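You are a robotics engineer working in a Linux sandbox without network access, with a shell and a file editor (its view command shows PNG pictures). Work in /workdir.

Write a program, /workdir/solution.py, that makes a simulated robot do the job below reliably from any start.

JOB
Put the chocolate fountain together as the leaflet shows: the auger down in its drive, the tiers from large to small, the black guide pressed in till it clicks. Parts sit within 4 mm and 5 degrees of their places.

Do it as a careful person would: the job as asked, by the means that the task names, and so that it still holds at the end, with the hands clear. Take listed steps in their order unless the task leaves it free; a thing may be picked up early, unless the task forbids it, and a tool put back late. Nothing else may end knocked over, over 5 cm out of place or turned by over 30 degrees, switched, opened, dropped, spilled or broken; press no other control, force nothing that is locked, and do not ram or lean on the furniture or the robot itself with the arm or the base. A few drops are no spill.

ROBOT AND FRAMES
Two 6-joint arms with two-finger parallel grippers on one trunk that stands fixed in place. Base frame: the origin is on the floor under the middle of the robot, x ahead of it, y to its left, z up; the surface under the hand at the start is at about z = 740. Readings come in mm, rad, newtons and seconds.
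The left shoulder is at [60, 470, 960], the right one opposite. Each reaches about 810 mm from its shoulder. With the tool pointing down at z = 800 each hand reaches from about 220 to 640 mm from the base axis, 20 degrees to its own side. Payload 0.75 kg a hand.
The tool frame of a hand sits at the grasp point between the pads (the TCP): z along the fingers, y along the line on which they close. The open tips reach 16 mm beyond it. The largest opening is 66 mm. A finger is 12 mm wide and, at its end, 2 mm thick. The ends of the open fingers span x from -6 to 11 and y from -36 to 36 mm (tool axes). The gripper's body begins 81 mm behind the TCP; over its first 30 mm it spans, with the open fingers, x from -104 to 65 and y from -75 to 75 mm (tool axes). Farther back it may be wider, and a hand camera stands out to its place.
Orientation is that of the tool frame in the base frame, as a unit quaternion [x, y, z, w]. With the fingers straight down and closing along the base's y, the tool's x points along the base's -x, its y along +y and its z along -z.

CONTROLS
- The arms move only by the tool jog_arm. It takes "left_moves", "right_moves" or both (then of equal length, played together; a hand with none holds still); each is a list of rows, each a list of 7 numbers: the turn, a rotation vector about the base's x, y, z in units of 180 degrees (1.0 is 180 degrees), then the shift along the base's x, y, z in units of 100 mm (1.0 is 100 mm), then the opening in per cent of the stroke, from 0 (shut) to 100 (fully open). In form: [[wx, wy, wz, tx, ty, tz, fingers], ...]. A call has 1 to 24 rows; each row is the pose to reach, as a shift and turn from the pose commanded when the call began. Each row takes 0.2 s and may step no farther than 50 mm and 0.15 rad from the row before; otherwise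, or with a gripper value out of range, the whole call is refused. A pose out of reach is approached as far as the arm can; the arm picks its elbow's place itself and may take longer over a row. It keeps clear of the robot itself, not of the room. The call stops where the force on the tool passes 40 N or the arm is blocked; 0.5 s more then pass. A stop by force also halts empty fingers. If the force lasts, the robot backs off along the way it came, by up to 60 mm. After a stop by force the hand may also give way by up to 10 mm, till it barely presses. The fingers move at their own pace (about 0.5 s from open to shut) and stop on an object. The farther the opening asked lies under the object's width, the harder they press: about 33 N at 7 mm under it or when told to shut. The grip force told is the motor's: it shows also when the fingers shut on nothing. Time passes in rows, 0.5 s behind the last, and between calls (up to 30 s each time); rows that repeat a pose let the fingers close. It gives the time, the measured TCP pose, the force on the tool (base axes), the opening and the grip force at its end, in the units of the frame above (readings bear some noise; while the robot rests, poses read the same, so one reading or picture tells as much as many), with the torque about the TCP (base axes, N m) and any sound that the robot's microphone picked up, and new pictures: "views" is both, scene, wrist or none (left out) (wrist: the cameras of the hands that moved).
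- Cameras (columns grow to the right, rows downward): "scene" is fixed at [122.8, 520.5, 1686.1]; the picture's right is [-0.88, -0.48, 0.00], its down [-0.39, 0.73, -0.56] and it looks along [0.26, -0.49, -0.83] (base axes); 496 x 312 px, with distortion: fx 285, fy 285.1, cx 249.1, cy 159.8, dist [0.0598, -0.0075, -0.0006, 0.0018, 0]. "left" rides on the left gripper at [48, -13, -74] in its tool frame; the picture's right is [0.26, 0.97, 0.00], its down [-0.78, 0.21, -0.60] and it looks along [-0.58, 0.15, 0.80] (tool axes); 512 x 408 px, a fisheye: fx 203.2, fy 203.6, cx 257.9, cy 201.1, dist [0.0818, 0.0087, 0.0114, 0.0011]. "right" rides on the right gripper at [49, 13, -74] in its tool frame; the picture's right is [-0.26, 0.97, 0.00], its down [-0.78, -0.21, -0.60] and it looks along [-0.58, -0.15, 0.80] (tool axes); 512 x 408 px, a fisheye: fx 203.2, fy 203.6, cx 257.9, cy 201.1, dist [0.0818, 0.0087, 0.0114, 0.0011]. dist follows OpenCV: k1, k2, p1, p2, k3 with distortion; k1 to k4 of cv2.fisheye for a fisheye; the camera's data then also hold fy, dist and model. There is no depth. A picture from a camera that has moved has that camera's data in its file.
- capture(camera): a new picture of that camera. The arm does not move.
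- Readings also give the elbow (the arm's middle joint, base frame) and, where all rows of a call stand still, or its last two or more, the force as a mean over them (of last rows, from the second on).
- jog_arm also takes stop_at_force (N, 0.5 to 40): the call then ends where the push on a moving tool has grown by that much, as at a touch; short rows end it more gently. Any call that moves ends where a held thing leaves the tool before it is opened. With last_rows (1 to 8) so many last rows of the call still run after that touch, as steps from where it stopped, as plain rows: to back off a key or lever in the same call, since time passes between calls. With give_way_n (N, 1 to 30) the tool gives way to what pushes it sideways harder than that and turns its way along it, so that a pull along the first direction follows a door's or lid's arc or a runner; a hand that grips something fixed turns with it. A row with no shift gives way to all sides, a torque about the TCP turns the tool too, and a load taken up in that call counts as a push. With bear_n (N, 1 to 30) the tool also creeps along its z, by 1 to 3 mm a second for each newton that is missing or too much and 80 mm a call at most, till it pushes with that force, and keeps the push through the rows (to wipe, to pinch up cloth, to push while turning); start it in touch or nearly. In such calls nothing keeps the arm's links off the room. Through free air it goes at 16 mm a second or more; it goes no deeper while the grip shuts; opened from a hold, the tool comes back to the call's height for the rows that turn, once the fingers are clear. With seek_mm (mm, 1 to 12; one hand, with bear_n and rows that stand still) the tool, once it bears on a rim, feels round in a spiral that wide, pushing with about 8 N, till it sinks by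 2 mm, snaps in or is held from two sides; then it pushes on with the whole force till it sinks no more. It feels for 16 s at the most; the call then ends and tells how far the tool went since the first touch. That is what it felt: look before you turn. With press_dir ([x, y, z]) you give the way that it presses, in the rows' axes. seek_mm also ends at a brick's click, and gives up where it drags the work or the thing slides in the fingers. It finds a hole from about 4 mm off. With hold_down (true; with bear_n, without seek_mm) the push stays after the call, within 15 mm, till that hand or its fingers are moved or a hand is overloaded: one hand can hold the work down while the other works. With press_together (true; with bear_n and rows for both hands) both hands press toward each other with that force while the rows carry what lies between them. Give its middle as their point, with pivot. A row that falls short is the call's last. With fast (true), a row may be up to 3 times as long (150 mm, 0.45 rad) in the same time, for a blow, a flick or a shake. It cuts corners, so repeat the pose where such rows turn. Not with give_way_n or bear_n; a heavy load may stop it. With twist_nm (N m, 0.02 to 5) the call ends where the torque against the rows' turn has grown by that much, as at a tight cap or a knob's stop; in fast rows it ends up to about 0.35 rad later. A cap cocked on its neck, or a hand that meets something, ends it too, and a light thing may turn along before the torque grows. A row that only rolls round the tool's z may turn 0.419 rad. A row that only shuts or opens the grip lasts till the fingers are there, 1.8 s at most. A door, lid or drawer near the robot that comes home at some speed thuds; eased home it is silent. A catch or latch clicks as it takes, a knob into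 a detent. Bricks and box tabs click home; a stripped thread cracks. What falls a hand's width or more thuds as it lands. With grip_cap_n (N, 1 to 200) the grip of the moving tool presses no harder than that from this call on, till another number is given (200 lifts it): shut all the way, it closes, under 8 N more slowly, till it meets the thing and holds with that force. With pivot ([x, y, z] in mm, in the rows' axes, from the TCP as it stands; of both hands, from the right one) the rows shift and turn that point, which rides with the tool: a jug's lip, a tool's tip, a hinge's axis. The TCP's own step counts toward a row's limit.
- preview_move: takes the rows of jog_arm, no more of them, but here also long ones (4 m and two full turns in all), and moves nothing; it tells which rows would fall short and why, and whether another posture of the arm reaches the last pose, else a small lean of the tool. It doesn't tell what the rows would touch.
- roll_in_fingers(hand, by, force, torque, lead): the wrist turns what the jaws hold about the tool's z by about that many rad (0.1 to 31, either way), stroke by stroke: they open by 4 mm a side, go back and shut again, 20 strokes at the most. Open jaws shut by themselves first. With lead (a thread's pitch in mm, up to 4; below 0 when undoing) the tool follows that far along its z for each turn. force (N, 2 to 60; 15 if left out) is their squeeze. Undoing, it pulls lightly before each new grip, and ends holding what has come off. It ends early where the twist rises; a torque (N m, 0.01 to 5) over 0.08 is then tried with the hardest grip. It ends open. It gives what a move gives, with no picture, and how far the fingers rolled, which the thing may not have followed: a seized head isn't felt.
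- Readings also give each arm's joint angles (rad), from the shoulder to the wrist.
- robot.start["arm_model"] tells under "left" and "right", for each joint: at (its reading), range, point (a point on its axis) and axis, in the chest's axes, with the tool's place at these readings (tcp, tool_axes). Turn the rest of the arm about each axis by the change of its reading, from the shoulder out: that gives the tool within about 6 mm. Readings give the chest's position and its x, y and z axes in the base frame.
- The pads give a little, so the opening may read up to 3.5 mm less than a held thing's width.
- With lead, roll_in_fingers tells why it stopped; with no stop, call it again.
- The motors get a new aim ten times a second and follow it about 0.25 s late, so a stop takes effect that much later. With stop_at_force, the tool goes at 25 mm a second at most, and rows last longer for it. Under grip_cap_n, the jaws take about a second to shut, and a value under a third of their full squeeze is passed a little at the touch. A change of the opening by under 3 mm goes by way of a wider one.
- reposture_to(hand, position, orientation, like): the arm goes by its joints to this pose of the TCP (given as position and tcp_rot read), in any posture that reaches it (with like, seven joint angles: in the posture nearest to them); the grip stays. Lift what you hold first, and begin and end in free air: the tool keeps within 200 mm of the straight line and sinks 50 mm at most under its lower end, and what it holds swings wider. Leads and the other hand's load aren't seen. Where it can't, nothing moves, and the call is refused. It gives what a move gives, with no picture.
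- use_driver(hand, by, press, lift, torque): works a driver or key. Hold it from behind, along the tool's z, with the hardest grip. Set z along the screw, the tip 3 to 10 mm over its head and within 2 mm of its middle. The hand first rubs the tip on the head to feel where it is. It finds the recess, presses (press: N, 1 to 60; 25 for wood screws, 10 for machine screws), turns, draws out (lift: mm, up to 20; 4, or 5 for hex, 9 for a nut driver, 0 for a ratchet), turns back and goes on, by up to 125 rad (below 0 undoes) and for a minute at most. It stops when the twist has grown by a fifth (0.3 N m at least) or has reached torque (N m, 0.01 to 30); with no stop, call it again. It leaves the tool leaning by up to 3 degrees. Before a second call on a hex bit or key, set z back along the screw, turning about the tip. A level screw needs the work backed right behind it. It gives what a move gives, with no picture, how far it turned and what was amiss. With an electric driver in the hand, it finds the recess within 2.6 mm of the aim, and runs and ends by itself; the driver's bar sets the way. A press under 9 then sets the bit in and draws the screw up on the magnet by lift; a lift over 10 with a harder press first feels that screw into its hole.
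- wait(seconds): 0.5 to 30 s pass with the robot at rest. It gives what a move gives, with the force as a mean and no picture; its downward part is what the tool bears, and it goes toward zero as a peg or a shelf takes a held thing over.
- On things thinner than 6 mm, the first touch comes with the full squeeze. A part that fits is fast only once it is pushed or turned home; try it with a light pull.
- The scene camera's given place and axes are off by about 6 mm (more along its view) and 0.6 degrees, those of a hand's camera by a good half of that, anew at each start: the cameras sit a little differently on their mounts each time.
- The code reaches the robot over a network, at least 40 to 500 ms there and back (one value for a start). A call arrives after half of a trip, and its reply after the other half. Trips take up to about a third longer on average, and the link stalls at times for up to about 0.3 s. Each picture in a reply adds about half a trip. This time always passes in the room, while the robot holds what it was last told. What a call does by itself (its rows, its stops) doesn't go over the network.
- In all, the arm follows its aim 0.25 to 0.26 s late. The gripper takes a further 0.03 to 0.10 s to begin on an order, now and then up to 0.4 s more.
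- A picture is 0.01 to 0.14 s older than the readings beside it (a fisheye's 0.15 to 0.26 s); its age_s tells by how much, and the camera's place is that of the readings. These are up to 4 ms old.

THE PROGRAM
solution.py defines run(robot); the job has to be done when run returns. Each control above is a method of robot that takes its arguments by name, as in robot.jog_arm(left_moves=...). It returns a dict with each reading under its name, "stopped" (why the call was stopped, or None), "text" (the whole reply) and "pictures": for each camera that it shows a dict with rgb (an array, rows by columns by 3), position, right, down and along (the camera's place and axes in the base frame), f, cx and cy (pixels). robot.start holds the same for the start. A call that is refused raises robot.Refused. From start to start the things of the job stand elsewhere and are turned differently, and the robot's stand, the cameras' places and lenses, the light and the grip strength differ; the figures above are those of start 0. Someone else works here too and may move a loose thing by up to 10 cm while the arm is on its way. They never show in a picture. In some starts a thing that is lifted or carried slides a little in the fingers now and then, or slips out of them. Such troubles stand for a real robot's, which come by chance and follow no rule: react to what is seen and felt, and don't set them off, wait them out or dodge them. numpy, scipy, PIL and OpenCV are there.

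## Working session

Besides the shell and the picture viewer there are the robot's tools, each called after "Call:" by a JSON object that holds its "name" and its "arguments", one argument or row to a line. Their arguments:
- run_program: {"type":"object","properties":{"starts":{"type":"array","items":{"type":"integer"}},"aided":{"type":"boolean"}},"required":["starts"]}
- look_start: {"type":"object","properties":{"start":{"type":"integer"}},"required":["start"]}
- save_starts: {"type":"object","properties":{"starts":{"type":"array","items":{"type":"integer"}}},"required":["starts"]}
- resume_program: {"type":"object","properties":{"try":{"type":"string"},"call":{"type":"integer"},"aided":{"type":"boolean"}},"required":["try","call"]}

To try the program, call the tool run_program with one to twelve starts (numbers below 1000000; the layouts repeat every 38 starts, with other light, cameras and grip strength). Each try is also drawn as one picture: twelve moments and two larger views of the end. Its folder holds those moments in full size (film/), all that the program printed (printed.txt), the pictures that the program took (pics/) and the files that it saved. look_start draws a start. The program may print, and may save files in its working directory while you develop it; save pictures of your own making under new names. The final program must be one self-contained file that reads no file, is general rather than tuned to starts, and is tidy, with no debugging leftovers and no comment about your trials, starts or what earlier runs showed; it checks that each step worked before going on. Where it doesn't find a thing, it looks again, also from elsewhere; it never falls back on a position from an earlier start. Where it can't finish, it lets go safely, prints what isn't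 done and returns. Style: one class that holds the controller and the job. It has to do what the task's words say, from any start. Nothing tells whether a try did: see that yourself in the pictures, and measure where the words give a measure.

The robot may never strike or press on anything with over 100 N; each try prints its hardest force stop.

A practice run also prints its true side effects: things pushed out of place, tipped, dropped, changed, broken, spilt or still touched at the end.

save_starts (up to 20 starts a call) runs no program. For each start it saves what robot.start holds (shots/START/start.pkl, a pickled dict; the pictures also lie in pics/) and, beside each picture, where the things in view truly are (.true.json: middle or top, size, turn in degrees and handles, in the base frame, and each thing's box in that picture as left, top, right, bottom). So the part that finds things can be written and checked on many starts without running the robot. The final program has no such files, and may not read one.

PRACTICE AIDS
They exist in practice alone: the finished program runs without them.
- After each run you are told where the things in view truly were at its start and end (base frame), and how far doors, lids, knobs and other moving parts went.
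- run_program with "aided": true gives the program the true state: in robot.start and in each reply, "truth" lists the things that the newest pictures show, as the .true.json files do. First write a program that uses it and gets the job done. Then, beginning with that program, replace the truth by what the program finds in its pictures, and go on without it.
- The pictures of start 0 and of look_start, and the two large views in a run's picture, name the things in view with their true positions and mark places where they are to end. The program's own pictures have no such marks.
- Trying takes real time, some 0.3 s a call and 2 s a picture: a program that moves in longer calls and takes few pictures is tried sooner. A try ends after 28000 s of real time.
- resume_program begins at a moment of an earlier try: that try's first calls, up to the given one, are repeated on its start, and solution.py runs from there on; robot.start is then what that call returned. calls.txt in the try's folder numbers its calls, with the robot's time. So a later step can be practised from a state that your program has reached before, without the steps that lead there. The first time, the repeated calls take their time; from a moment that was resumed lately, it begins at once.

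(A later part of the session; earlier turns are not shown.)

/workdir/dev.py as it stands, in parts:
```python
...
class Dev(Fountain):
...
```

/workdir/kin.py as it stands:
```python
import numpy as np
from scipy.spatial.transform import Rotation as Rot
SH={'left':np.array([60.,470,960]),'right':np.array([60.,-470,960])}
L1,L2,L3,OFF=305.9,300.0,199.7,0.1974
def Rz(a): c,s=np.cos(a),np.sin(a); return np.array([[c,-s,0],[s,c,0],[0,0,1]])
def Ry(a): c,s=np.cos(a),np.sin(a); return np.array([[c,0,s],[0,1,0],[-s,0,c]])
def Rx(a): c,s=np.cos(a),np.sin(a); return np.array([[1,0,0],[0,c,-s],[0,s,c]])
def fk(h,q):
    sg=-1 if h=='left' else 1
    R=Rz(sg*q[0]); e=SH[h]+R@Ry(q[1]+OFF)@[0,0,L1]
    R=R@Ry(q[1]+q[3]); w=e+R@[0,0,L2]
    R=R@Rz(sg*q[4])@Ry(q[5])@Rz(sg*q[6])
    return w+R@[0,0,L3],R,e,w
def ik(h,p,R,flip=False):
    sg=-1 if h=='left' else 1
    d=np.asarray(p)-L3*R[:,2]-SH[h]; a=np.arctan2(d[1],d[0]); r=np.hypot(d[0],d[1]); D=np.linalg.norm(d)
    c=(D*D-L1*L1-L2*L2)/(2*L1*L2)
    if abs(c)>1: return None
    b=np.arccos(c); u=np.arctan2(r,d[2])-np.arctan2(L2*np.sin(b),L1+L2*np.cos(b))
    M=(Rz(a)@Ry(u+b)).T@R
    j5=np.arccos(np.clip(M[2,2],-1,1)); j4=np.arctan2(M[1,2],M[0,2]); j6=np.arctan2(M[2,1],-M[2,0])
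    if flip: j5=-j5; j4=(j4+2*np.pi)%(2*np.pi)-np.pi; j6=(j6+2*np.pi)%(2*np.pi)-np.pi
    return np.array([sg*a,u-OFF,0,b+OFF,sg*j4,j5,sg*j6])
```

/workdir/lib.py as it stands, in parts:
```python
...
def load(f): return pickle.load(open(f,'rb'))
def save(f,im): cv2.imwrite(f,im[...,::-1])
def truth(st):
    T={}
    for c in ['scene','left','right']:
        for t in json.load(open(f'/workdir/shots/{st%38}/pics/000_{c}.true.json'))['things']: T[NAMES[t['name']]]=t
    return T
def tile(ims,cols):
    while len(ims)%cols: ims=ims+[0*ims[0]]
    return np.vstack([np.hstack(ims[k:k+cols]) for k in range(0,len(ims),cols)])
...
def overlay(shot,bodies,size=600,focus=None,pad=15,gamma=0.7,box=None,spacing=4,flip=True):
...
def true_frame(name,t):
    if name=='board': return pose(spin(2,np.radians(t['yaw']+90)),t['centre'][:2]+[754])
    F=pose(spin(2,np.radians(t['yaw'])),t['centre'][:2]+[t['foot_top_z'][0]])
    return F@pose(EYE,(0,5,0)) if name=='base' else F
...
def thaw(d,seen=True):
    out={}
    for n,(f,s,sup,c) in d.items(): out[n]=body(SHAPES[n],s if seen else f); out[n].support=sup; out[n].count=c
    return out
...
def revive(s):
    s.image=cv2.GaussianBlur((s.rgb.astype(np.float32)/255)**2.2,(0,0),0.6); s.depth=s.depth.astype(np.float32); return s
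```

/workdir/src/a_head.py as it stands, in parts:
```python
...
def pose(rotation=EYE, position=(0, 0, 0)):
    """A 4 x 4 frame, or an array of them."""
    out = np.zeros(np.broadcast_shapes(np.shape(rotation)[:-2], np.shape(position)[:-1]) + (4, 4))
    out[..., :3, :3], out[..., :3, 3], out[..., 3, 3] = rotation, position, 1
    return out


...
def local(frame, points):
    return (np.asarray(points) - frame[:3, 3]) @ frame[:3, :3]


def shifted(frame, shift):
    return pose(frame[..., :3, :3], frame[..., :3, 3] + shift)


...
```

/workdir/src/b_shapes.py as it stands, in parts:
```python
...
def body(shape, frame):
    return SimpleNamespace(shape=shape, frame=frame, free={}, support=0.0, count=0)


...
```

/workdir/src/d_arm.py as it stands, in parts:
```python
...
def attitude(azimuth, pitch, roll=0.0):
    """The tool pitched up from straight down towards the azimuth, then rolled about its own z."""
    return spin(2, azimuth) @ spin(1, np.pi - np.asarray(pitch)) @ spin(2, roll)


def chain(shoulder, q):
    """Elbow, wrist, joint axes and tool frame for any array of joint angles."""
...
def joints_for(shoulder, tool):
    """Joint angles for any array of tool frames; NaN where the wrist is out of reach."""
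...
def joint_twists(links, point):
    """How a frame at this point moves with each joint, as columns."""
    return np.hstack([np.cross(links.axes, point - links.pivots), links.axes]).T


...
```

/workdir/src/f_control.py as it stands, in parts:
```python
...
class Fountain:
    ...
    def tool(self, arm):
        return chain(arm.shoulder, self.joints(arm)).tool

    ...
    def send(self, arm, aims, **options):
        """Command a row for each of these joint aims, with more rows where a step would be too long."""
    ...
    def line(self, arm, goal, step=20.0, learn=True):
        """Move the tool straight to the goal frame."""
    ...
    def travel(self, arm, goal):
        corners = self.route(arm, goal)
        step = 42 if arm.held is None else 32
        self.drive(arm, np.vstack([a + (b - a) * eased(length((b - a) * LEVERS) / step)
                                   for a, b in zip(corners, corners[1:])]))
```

View /workdir/v/a.png

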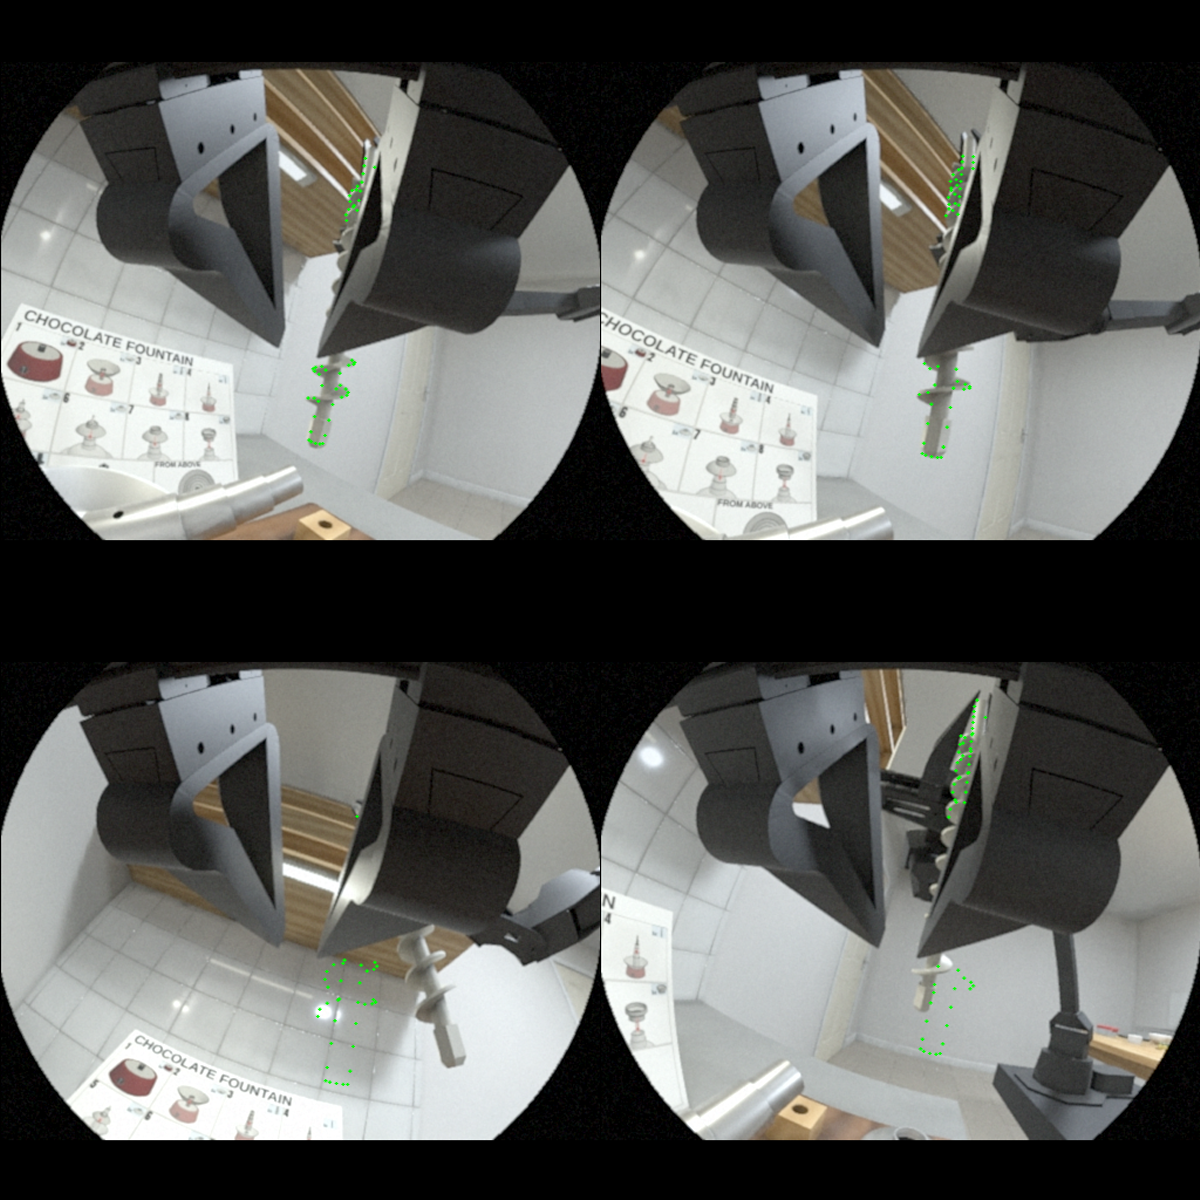

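```bash
cd /workdir && cat > t1.py <<'EOF'
from lib import *
ims=[]
for k,box in ((23,(240,108,45)),(24,(228,100,45)),(25,(140,110,55))):
    d=load(f'/workdir/runs/019_start0/look{k:03d}.pkl'); s=revive(d['shots'][0]); B=thaw(d['things'])
    ims.append(overlay(s,[B['auger']],520,spacing=8,box=box,gamma=1.6))
    print(local(B['auger'].frame,s.frame[:3,3]))
save('v/a.png',tile(ims,3))
EOF
python t1.py
```

```text
[-127.5  -32.8   40.3]
[-99.3 -20.3  18. ]
[-59.4 -66.6  -9.3]
```

View /workdir/v/a.png

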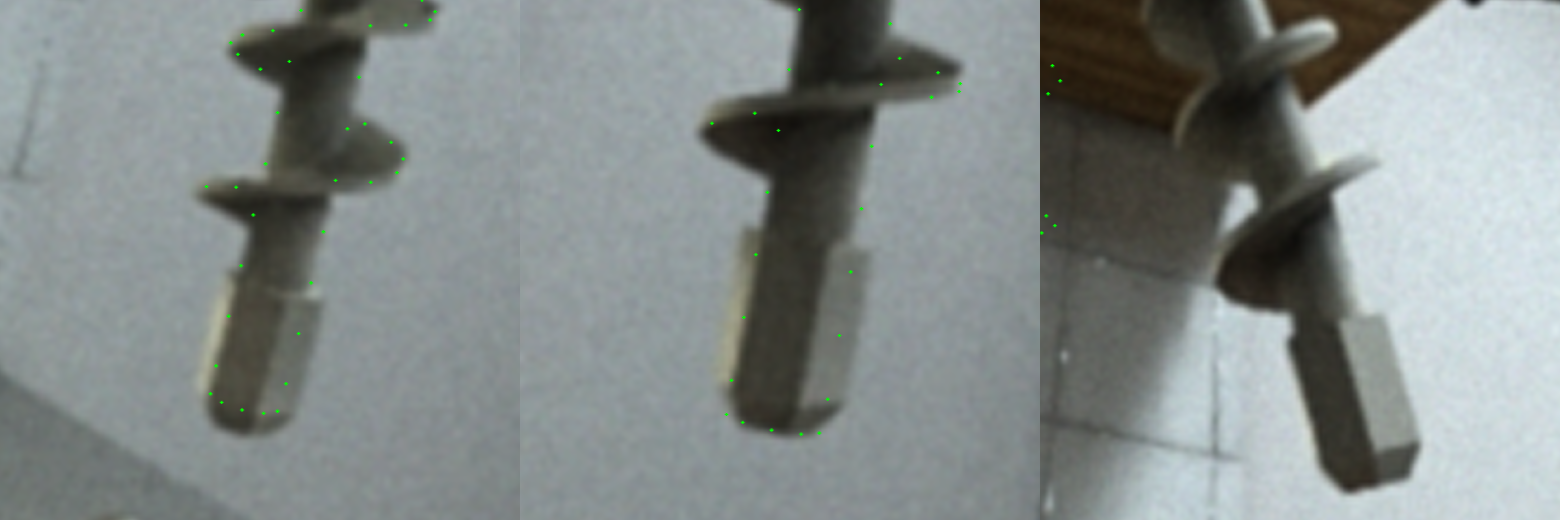

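```bash
cd /workdir
cat play.py | head -40; python - <<'EOF'
import pickle
L=pickle.load(open('/workdir/runs/009_start4/log.pkl','rb')); print(len(L)); print(L[5] if len(str(L[5]))<2500 else str(L[5])[:2500])
EOF
```

```text
import pickle,numpy as np
from kin import *
np.set_printoptions(linewidth=200,suppress=True,precision=2)
def frames(h,q):
    sg=-1 if h=='left' else 1
    R0=Rz(sg*q[0]); R1=R0@Ry(q[1]); e=SH[h]+R1@[60,0,300]; R2=R0@Ry(q[1]+q[3]); w=e+R2@[0,0,300]
    R3=R2@Rz(sg*q[4]); R4=R3@Ry(q[5]); R5=R4@Rz(sg*q[6])
    piv=np.array([SH[h],SH[h],e,w,w,w]); ax=np.array([sg*R0[:,2],R0[:,1],R0[:,1],sg*R2[:,2],R3[:,1],sg*R5[:,2]])
    com=np.array([SH[h]+R1@[21,0,227],e+R2@[0,0,187],w+R5@[-8,0,85]])
    return piv,ax,com,w+R5@[0,0,199.7]
def grav(h,q):
    piv,ax,com,p=frames(h,q); m=np.array([0.79,0.74,0.72]); first=[0,0,1,2,2,2]
    return np.array([sum(ax[j]@np.cross(com[k]-piv[j],[0,0,-9.81e-3*m[k]]) for k in range(first[j],3)) for j in range(6)])
if __name__=='__main__':
  for st in [4,12,20]:
    L=pickle.load(open(f'runs/009_start{st}/log.pkl','rb')); I=[0,1,3,4,5,6]
    for h in ['left','right']:
        l=[x for x in L if x['h']==h and not isinstance(x['tag'],str)]
        E=np.array([(x['q']-x['qc'])[I] for x in l])*1000; S=np.array([x['tag'][I] for x in l]); G=np.array([grav(h,x['q']) for x in l])
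        tau=[]
        for x in l:
            piv,ax,com,p=frames(h,x['q']); tau.append([ax[j]@(np.cross((p-piv[j])/1000,x['F'])+x['T']) for j in range(6)])
        tau=np.array(tau)
        print(st,h)
        for j in range(6):
            A=np.c_[np.ones(len(l)),G[:,j],-S[:,j],-S[:,j]*np.abs(G[:,j])]; c=np.linalg.lstsq(A,E[:,j],rcond=None)[0]
            B=np.c_[E[:,j]/1000,G[:,j]]; k=np.linalg.lstsq(B,tau[:,j],rcond=None)[0]
            print('  ',j,c,'res %.1f'%(E[:,j]-A@c).std(),'G %.1f..%.1f'%(G[:,j].min(),G[:,j].max()),'kp',k,'%.2f'%(tau[:,j]-B@k).std())
88
{'h': 'left', 'tag': array([-1,  1, -1, -1,  1, -1, -1]), 'qc': array([ 0.59742041,  0.14230968,  0.        ,  1.34384059, -0.0244432 ,
        1.53478337,  0.13927922]), 'q': array([ 0.599,  0.147,  0.   ,  1.361, -0.026,  1.541,  0.141]), 'F': [-5.5, 3.2, -2.1], 'T': [0.08, 0.11, -0.03]}
```

```bash
cd /workdir && python play.py 2>&1 | tail -42
```

```text
4 left
   0 [-0.64  0.    2.55  0.  ] res 2.4 G 0.0..0.0 kp [-15.86   0.  ] 0.35
   1 [ 8.95  2.13 12.11  1.22] res 3.6 G 1.4..7.4 kp [-4.78  0.05] 0.59
   2 [-13.05   5.43  58.81 -13.36] res 6.3 G 3.5..3.9 kp [113.37  -0.2 ] 0.90
   3 [0.13 9.25 3.57 1.41] res 3.5 G -0.2..0.2 kp [1.13 0.04] 0.13
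   4 [ 1.28  1.17  7.26 -9.9 ] res 4.0 G 0.1..0.4 kp [-17.62   0.01] 0.96
   5 [   0.15   77.91    4.32 -122.48] res 4.4 G -0.0..0.0 kp [1.81 0.28] 0.03
4 right
   0 [0.02 0.   2.95 0.  ] res 3.3 G 0.0..0.0 kp [30.85  0.  ] 0.26
   1 [ 4.2   2.98 11.82  1.05] res 2.6 G 1.8..7.7 kp [12.35 -0.02] 0.77
   2 [-68.08  20.13  18.61  -3.19] res 5.2 G 3.5..3.8 kp [102.02  -0.15] 0.98
   3 [-0.52 19.93  1.73 14.04] res 2.6 G -0.2..0.2 kp [-0.34 -0.04] 0.14
   4 [  4.66 -11.01   6.76  -3.65] res 4.7 G 0.1..0.3 kp [ 7.81 -0.21] 0.85
   5 [ -1.55 319.3    3.3  -43.22] res 3.5 G -0.0..0.0 kp [ 1.33 -0.87] 0.02
12 left
   0 [-0.55  0.    1.73  0.  ] res 3.3 G 0.0..0.0 kp [-23.52   0.  ] 0.33
   1 [2.99 3.6  9.73 1.78] res 3.6 G 2.8..8.6 kp [10.96 -0.02] 1.17
   2 [-56.73  15.8   76.14 -18.45] res 7.3 G 3.5..3.9 kp [100.2   -0.03] 1.26
   3 [0.09 9.9  2.38 4.39] res 2.2 G -0.4..0.4 kp [31.15 -0.14] 0.16
   4 [ 3.04  2.88  8.17 -6.63] res 4.1 G 0.0..0.4 kp [21.98 -0.46] 1.28
   5 [  -0.05 -146.09    5.07 -759.35] res 4.1 G -0.0..0.0 kp [1.61 0.29] 0.02
12 right
   0 [-0.78  0.    2.23  0.  ] res 3.6 G 0.0..0.0 kp [52.14  0.  ] 0.33
   1 [3.8  3.16 9.14 1.88] res 3.8 G 2.8..8.2 kp [6.36 0.02] 0.55
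   2 [ 55.91 -12.91  86.09 -20.63] res 5.6 G 3.7..3.9 kp [102.65  -0.17] 0.88
   3 [0.85 9.21 3.87 3.72] res 2.8 G -0.3..0.3 kp [2.47 0.13] 0.13
   4 [-3.24 16.26 -0.91 17.84] res 3.1 G 0.2..0.5 kp [29.41 -0.33] 0.87
   5 [  -1.72   79.79    4.54 -260.68] res 5.4 G -0.0..0.0 kp [ 2.74 -0.47] 0.03
20 left
   0 [1.93 0.   2.18 0.  ] res 2.2 G 0.0..0.0 kp [44.26  0.  ] 0.37
   1 [5.26 3.16 7.2  2.12] res 4.1 G 1.8..8.7 kp [26.83 -0.07] 0.63
   2 [ -4.9    2.26  58.75 -14.06] res 6.5 G 3.4..3.9 kp [70.56 -0.05] 0.95
   3 [ -2.03  10.66   6.65 -17.92] res 3.2 G -0.3..0.3 kp [-3.02  0.09] 0.12
   4 [  3.13  -1.56   8.31 -14.82] res 4.0 G 0.0..0.4 kp [22.79 -0.28] 0.68
   5 [  1.75 170.15   1.62   1.27] res 4.3 G -0.0..0.0 kp [ 1.44 -0.81] 0.03
20 right
   0 [-0.89  0.    2.68  0.  ] res 3.1 G 0.0..0.0 kp [-16.36   0.  ] 0.24
   1 [ 8.52  2.03 10.56  1.28] res 3.5 G 2.8..7.1 kp [4.1  0.02] 0.57
   2 [-18.72   6.77 -27.98   9.86] res 6.4 G 3.3..3.9 kp [98.05 -0.16] 0.87
   3 [ 0.02 15.25  3.5   5.51] res 3.0 G -0.3..0.3 kp [ 2.55 -0.02] 0.14
   4 [ 2.39 -3.96  6.35 -6.96] res 3.7 G 0.1..0.4 kp [38.52 -0.37] 0.89
   5 [ -0.4  195.21   4.09  63.23] res 4.3 G -0.0..0.0 kp [ 0.92 -1.01] 0.02
```

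```bash
cd /workdir && cat > solution.py <<'EOF'
import sys; sys.path.insert(0,'/workdir')
from dev import *
def run(robot):
    f=Dev(robot); T=truth(0); f.things={n:body(SHAPES[n],true_frame(n,t)) for n,t in T.items() if n in SHAPES}
    arm=f.arms[0]; arm.opening=0; log=[]
    for az in (-1.3,0.2):
        g=pose(attitude(az,0.7),(450,215,790))
        f.travel(arm,joints_for(arm.shoulder,shifted(g,70*UP))); f.line(arm,g)
        for d in [(0,0,-25),(0,0,-35),(0,0,-45),(0,0,-55),(0,0,-65),(0,6,-65),(0,12,-65),(0,-6,-65),(0,-12,-65),(8,0,-65),(-8,0,-65),(0,0,-55),(0,0,-40),(0,0,-20)]:
            r=f.send(arm,[joints_for(arm.shoulder,shifted(g,d))]*4)
            if arm.aim is None: break
            L=chain(arm.shoulder,arm.read); w=np.r_[arm.force/1000,r['left_wrist_torque']]; tau=joint_twists(L,L.tool[:3,3]).T@w
            log.append(((arm.aim-arm.read)*1000,tau)); print(d,L.tool[:3,3],arm.force,log[-1][0],np.round(tau*10))
        f.line(arm,shifted(g,70*UP))
    E,t=np.array(log).transpose(1,0,2)
    for j in range(6):
        c=np.polyfit(t[:,j],E[:,j],1); print(j,c,(E[:,j]-np.polyval(c,t[:,j])).std())
EOF
```

```text
(no output)
```

Call:
{"name": "run_program", "arguments": {
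  "starts": [0]
}}

```text
start 0: the program ran to its end; ended at 35 s after 16 calls; force stops 2, the hardest at 40 N; side effects: none; picture: runs/020_start0/film.png
truly, at the start (base frame, mm): fountain base middle [554.0, 87.0, 802.0], turned -89.0 degrees; fountain basin middle [559.0, 366.0, 773.0], turned 155.0 degrees; fountain column middle [656.0, -197.0, 846.0], turned -173.0 degrees; fountain auger middle [557.0, -228.0, 861.0], turned -89.0 degrees; large tier middle [398.0, -258.0, 775.0], turned 96.0 degrees; middle tier middle [349.0, 81.0, 772.0], turned -112.0 degrees; small tier middle [341.0, -101.0, 771.0], turned 159.0 degrees; fountain crown middle [355.0, 387.0, 768.0], turned 10.0 degrees; auger guide middle [372.0, 297.0, 771.0], turned -134.0 degrees; walnut serving board middle [474.0, 85.0, 747.0], turned -89.0 degrees; auger holder middle [557.0, -228.0, 776.0], turned -89.0 degrees
truly, at the end (base frame, mm): fountain base middle [554.0, 87.0, 802.0], turned -89.0 degrees; fountain basin middle [559.0, 366.0, 773.0], turned 155.0 degrees; fountain column middle [656.0, -197.0, 846.0], turned -173.0 degrees; fountain auger middle [557.0, -228.0, 861.0], turned -89.0 degrees; large tier middle [398.0, -258.0, 775.0], turned 96.0 degrees; middle tier middle [349.0, 81.0, 772.0], turned -112.0 degrees; small tier middle [341.0, -101.0, 771.0], turned 159.0 degrees; fountain crown middle [355.0, 387.0, 768.0], turned 10.0 degrees; auger guide middle [372.0, 297.0, 771.0], turned -134.0 degrees; walnut serving board middle [474.0, 85.0, 747.0], turned -89.0 degrees; fountain leaflet middle [800.0, 33.0, 873.0], turned -90.0 degrees; auger holder middle [557.0, -228.0, 776.0], turned -89.0 degrees
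(0, 0, -25) [451.5 214.1 774.4] [-4.3  4.7 16.6] [-0.8 23.2 -7.5  6.5 -3.5 -4. ] [  7. -64. -16.  -4.  13.  -0.]
(0, 0, -35) [453.8 212.7 774.3] [-12.    7.7  27.3] [ -0.8  46.5 -11.9   6.   -6.5   2.6] [ -0. -98.  -9.  -2.  26.  -1.]
  [6 jog_arm] stopped in row 3 (left hand): the force on the tool passed its limit at 40 N (the readings are from after the stop); the commanded pose is now the measured one {'stops so far': '1, the hardest at 40 N', 'stopped in row 3 (left hand)': 'the force on the tool passed its limit at 40 N (the readings are from after the stop); the commanded pose is now the measured one'}
  [7 reposture_to] None {'stops so far': '1, the hardest at 40 N'}
  [8 jog_arm] None {'stops so far': '1, the hardest at 40 N'}
  [9 jog_arm] None {'stops so far': '1, the hardest at 40 N'}
  [10 jog_arm] None {'stops so far': '1, the hardest at 40 N'}
  [11 jog_arm] None {'stops so far': '1, the hardest at 40 N'}
(0, 0, -25) [451.2 213.1 771. ] [-5.5  1.9 11.8] [ 2.3 13.  -1.9 -5.9 -3.   2.1] [ -6. -43.  -7.   1.  10.   0.]
  [12 jog_arm] None {'stops so far': '1, the hardest at 40 N'}
(0, 0, -35) [453.5 211.7 771. ] [-8.7  6.3 23.2] [ 2.5 36.  -7.  -9.8 -7.7  1.3] [  2. -85. -11.   4.  24.   1.]
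  [13 jog_arm] None {'stops so far': '1, the hardest at 40 N'}
(0, 0, -45) [456.4 209.9 770.7] [-13.3   8.4  33.6] [  2.4  57.2 -12.  -22.4 -11.7   9.3] [  -1. -125.  -18.    5.   34.    1.]
  [14 jog_arm] stopped in row 2 (left hand): the force on the tool passed its limit at 40 N (the readings are from after the stop); the commanded pose is now the measured one {'stops so far': '2, the hardest at 40 N', 'stopped in row 2 (left hand)': 'the force on the tool passed its limit at 40 N (the readings are from after the stop); the commanded pose is now the measured one'}
  [15 reposture_to] None {'stops so far': '2, the hardest at 40 N'}
  [16 jog_arm] None {'stops so far': '2, the hardest at 40 N'}
0 [-2.   1.2] 1.3043656693017345
1 [ -5.7 -11.7] 1.6755274701871938
2 [ 4.2 -2.9] 3.193934405766487
3 [-30.2  -2.4] 2.8401528296538427
4 [-3.4  0.7] 0.8640089621857514
5 [24.2  2. ] 4.065771731389906
```

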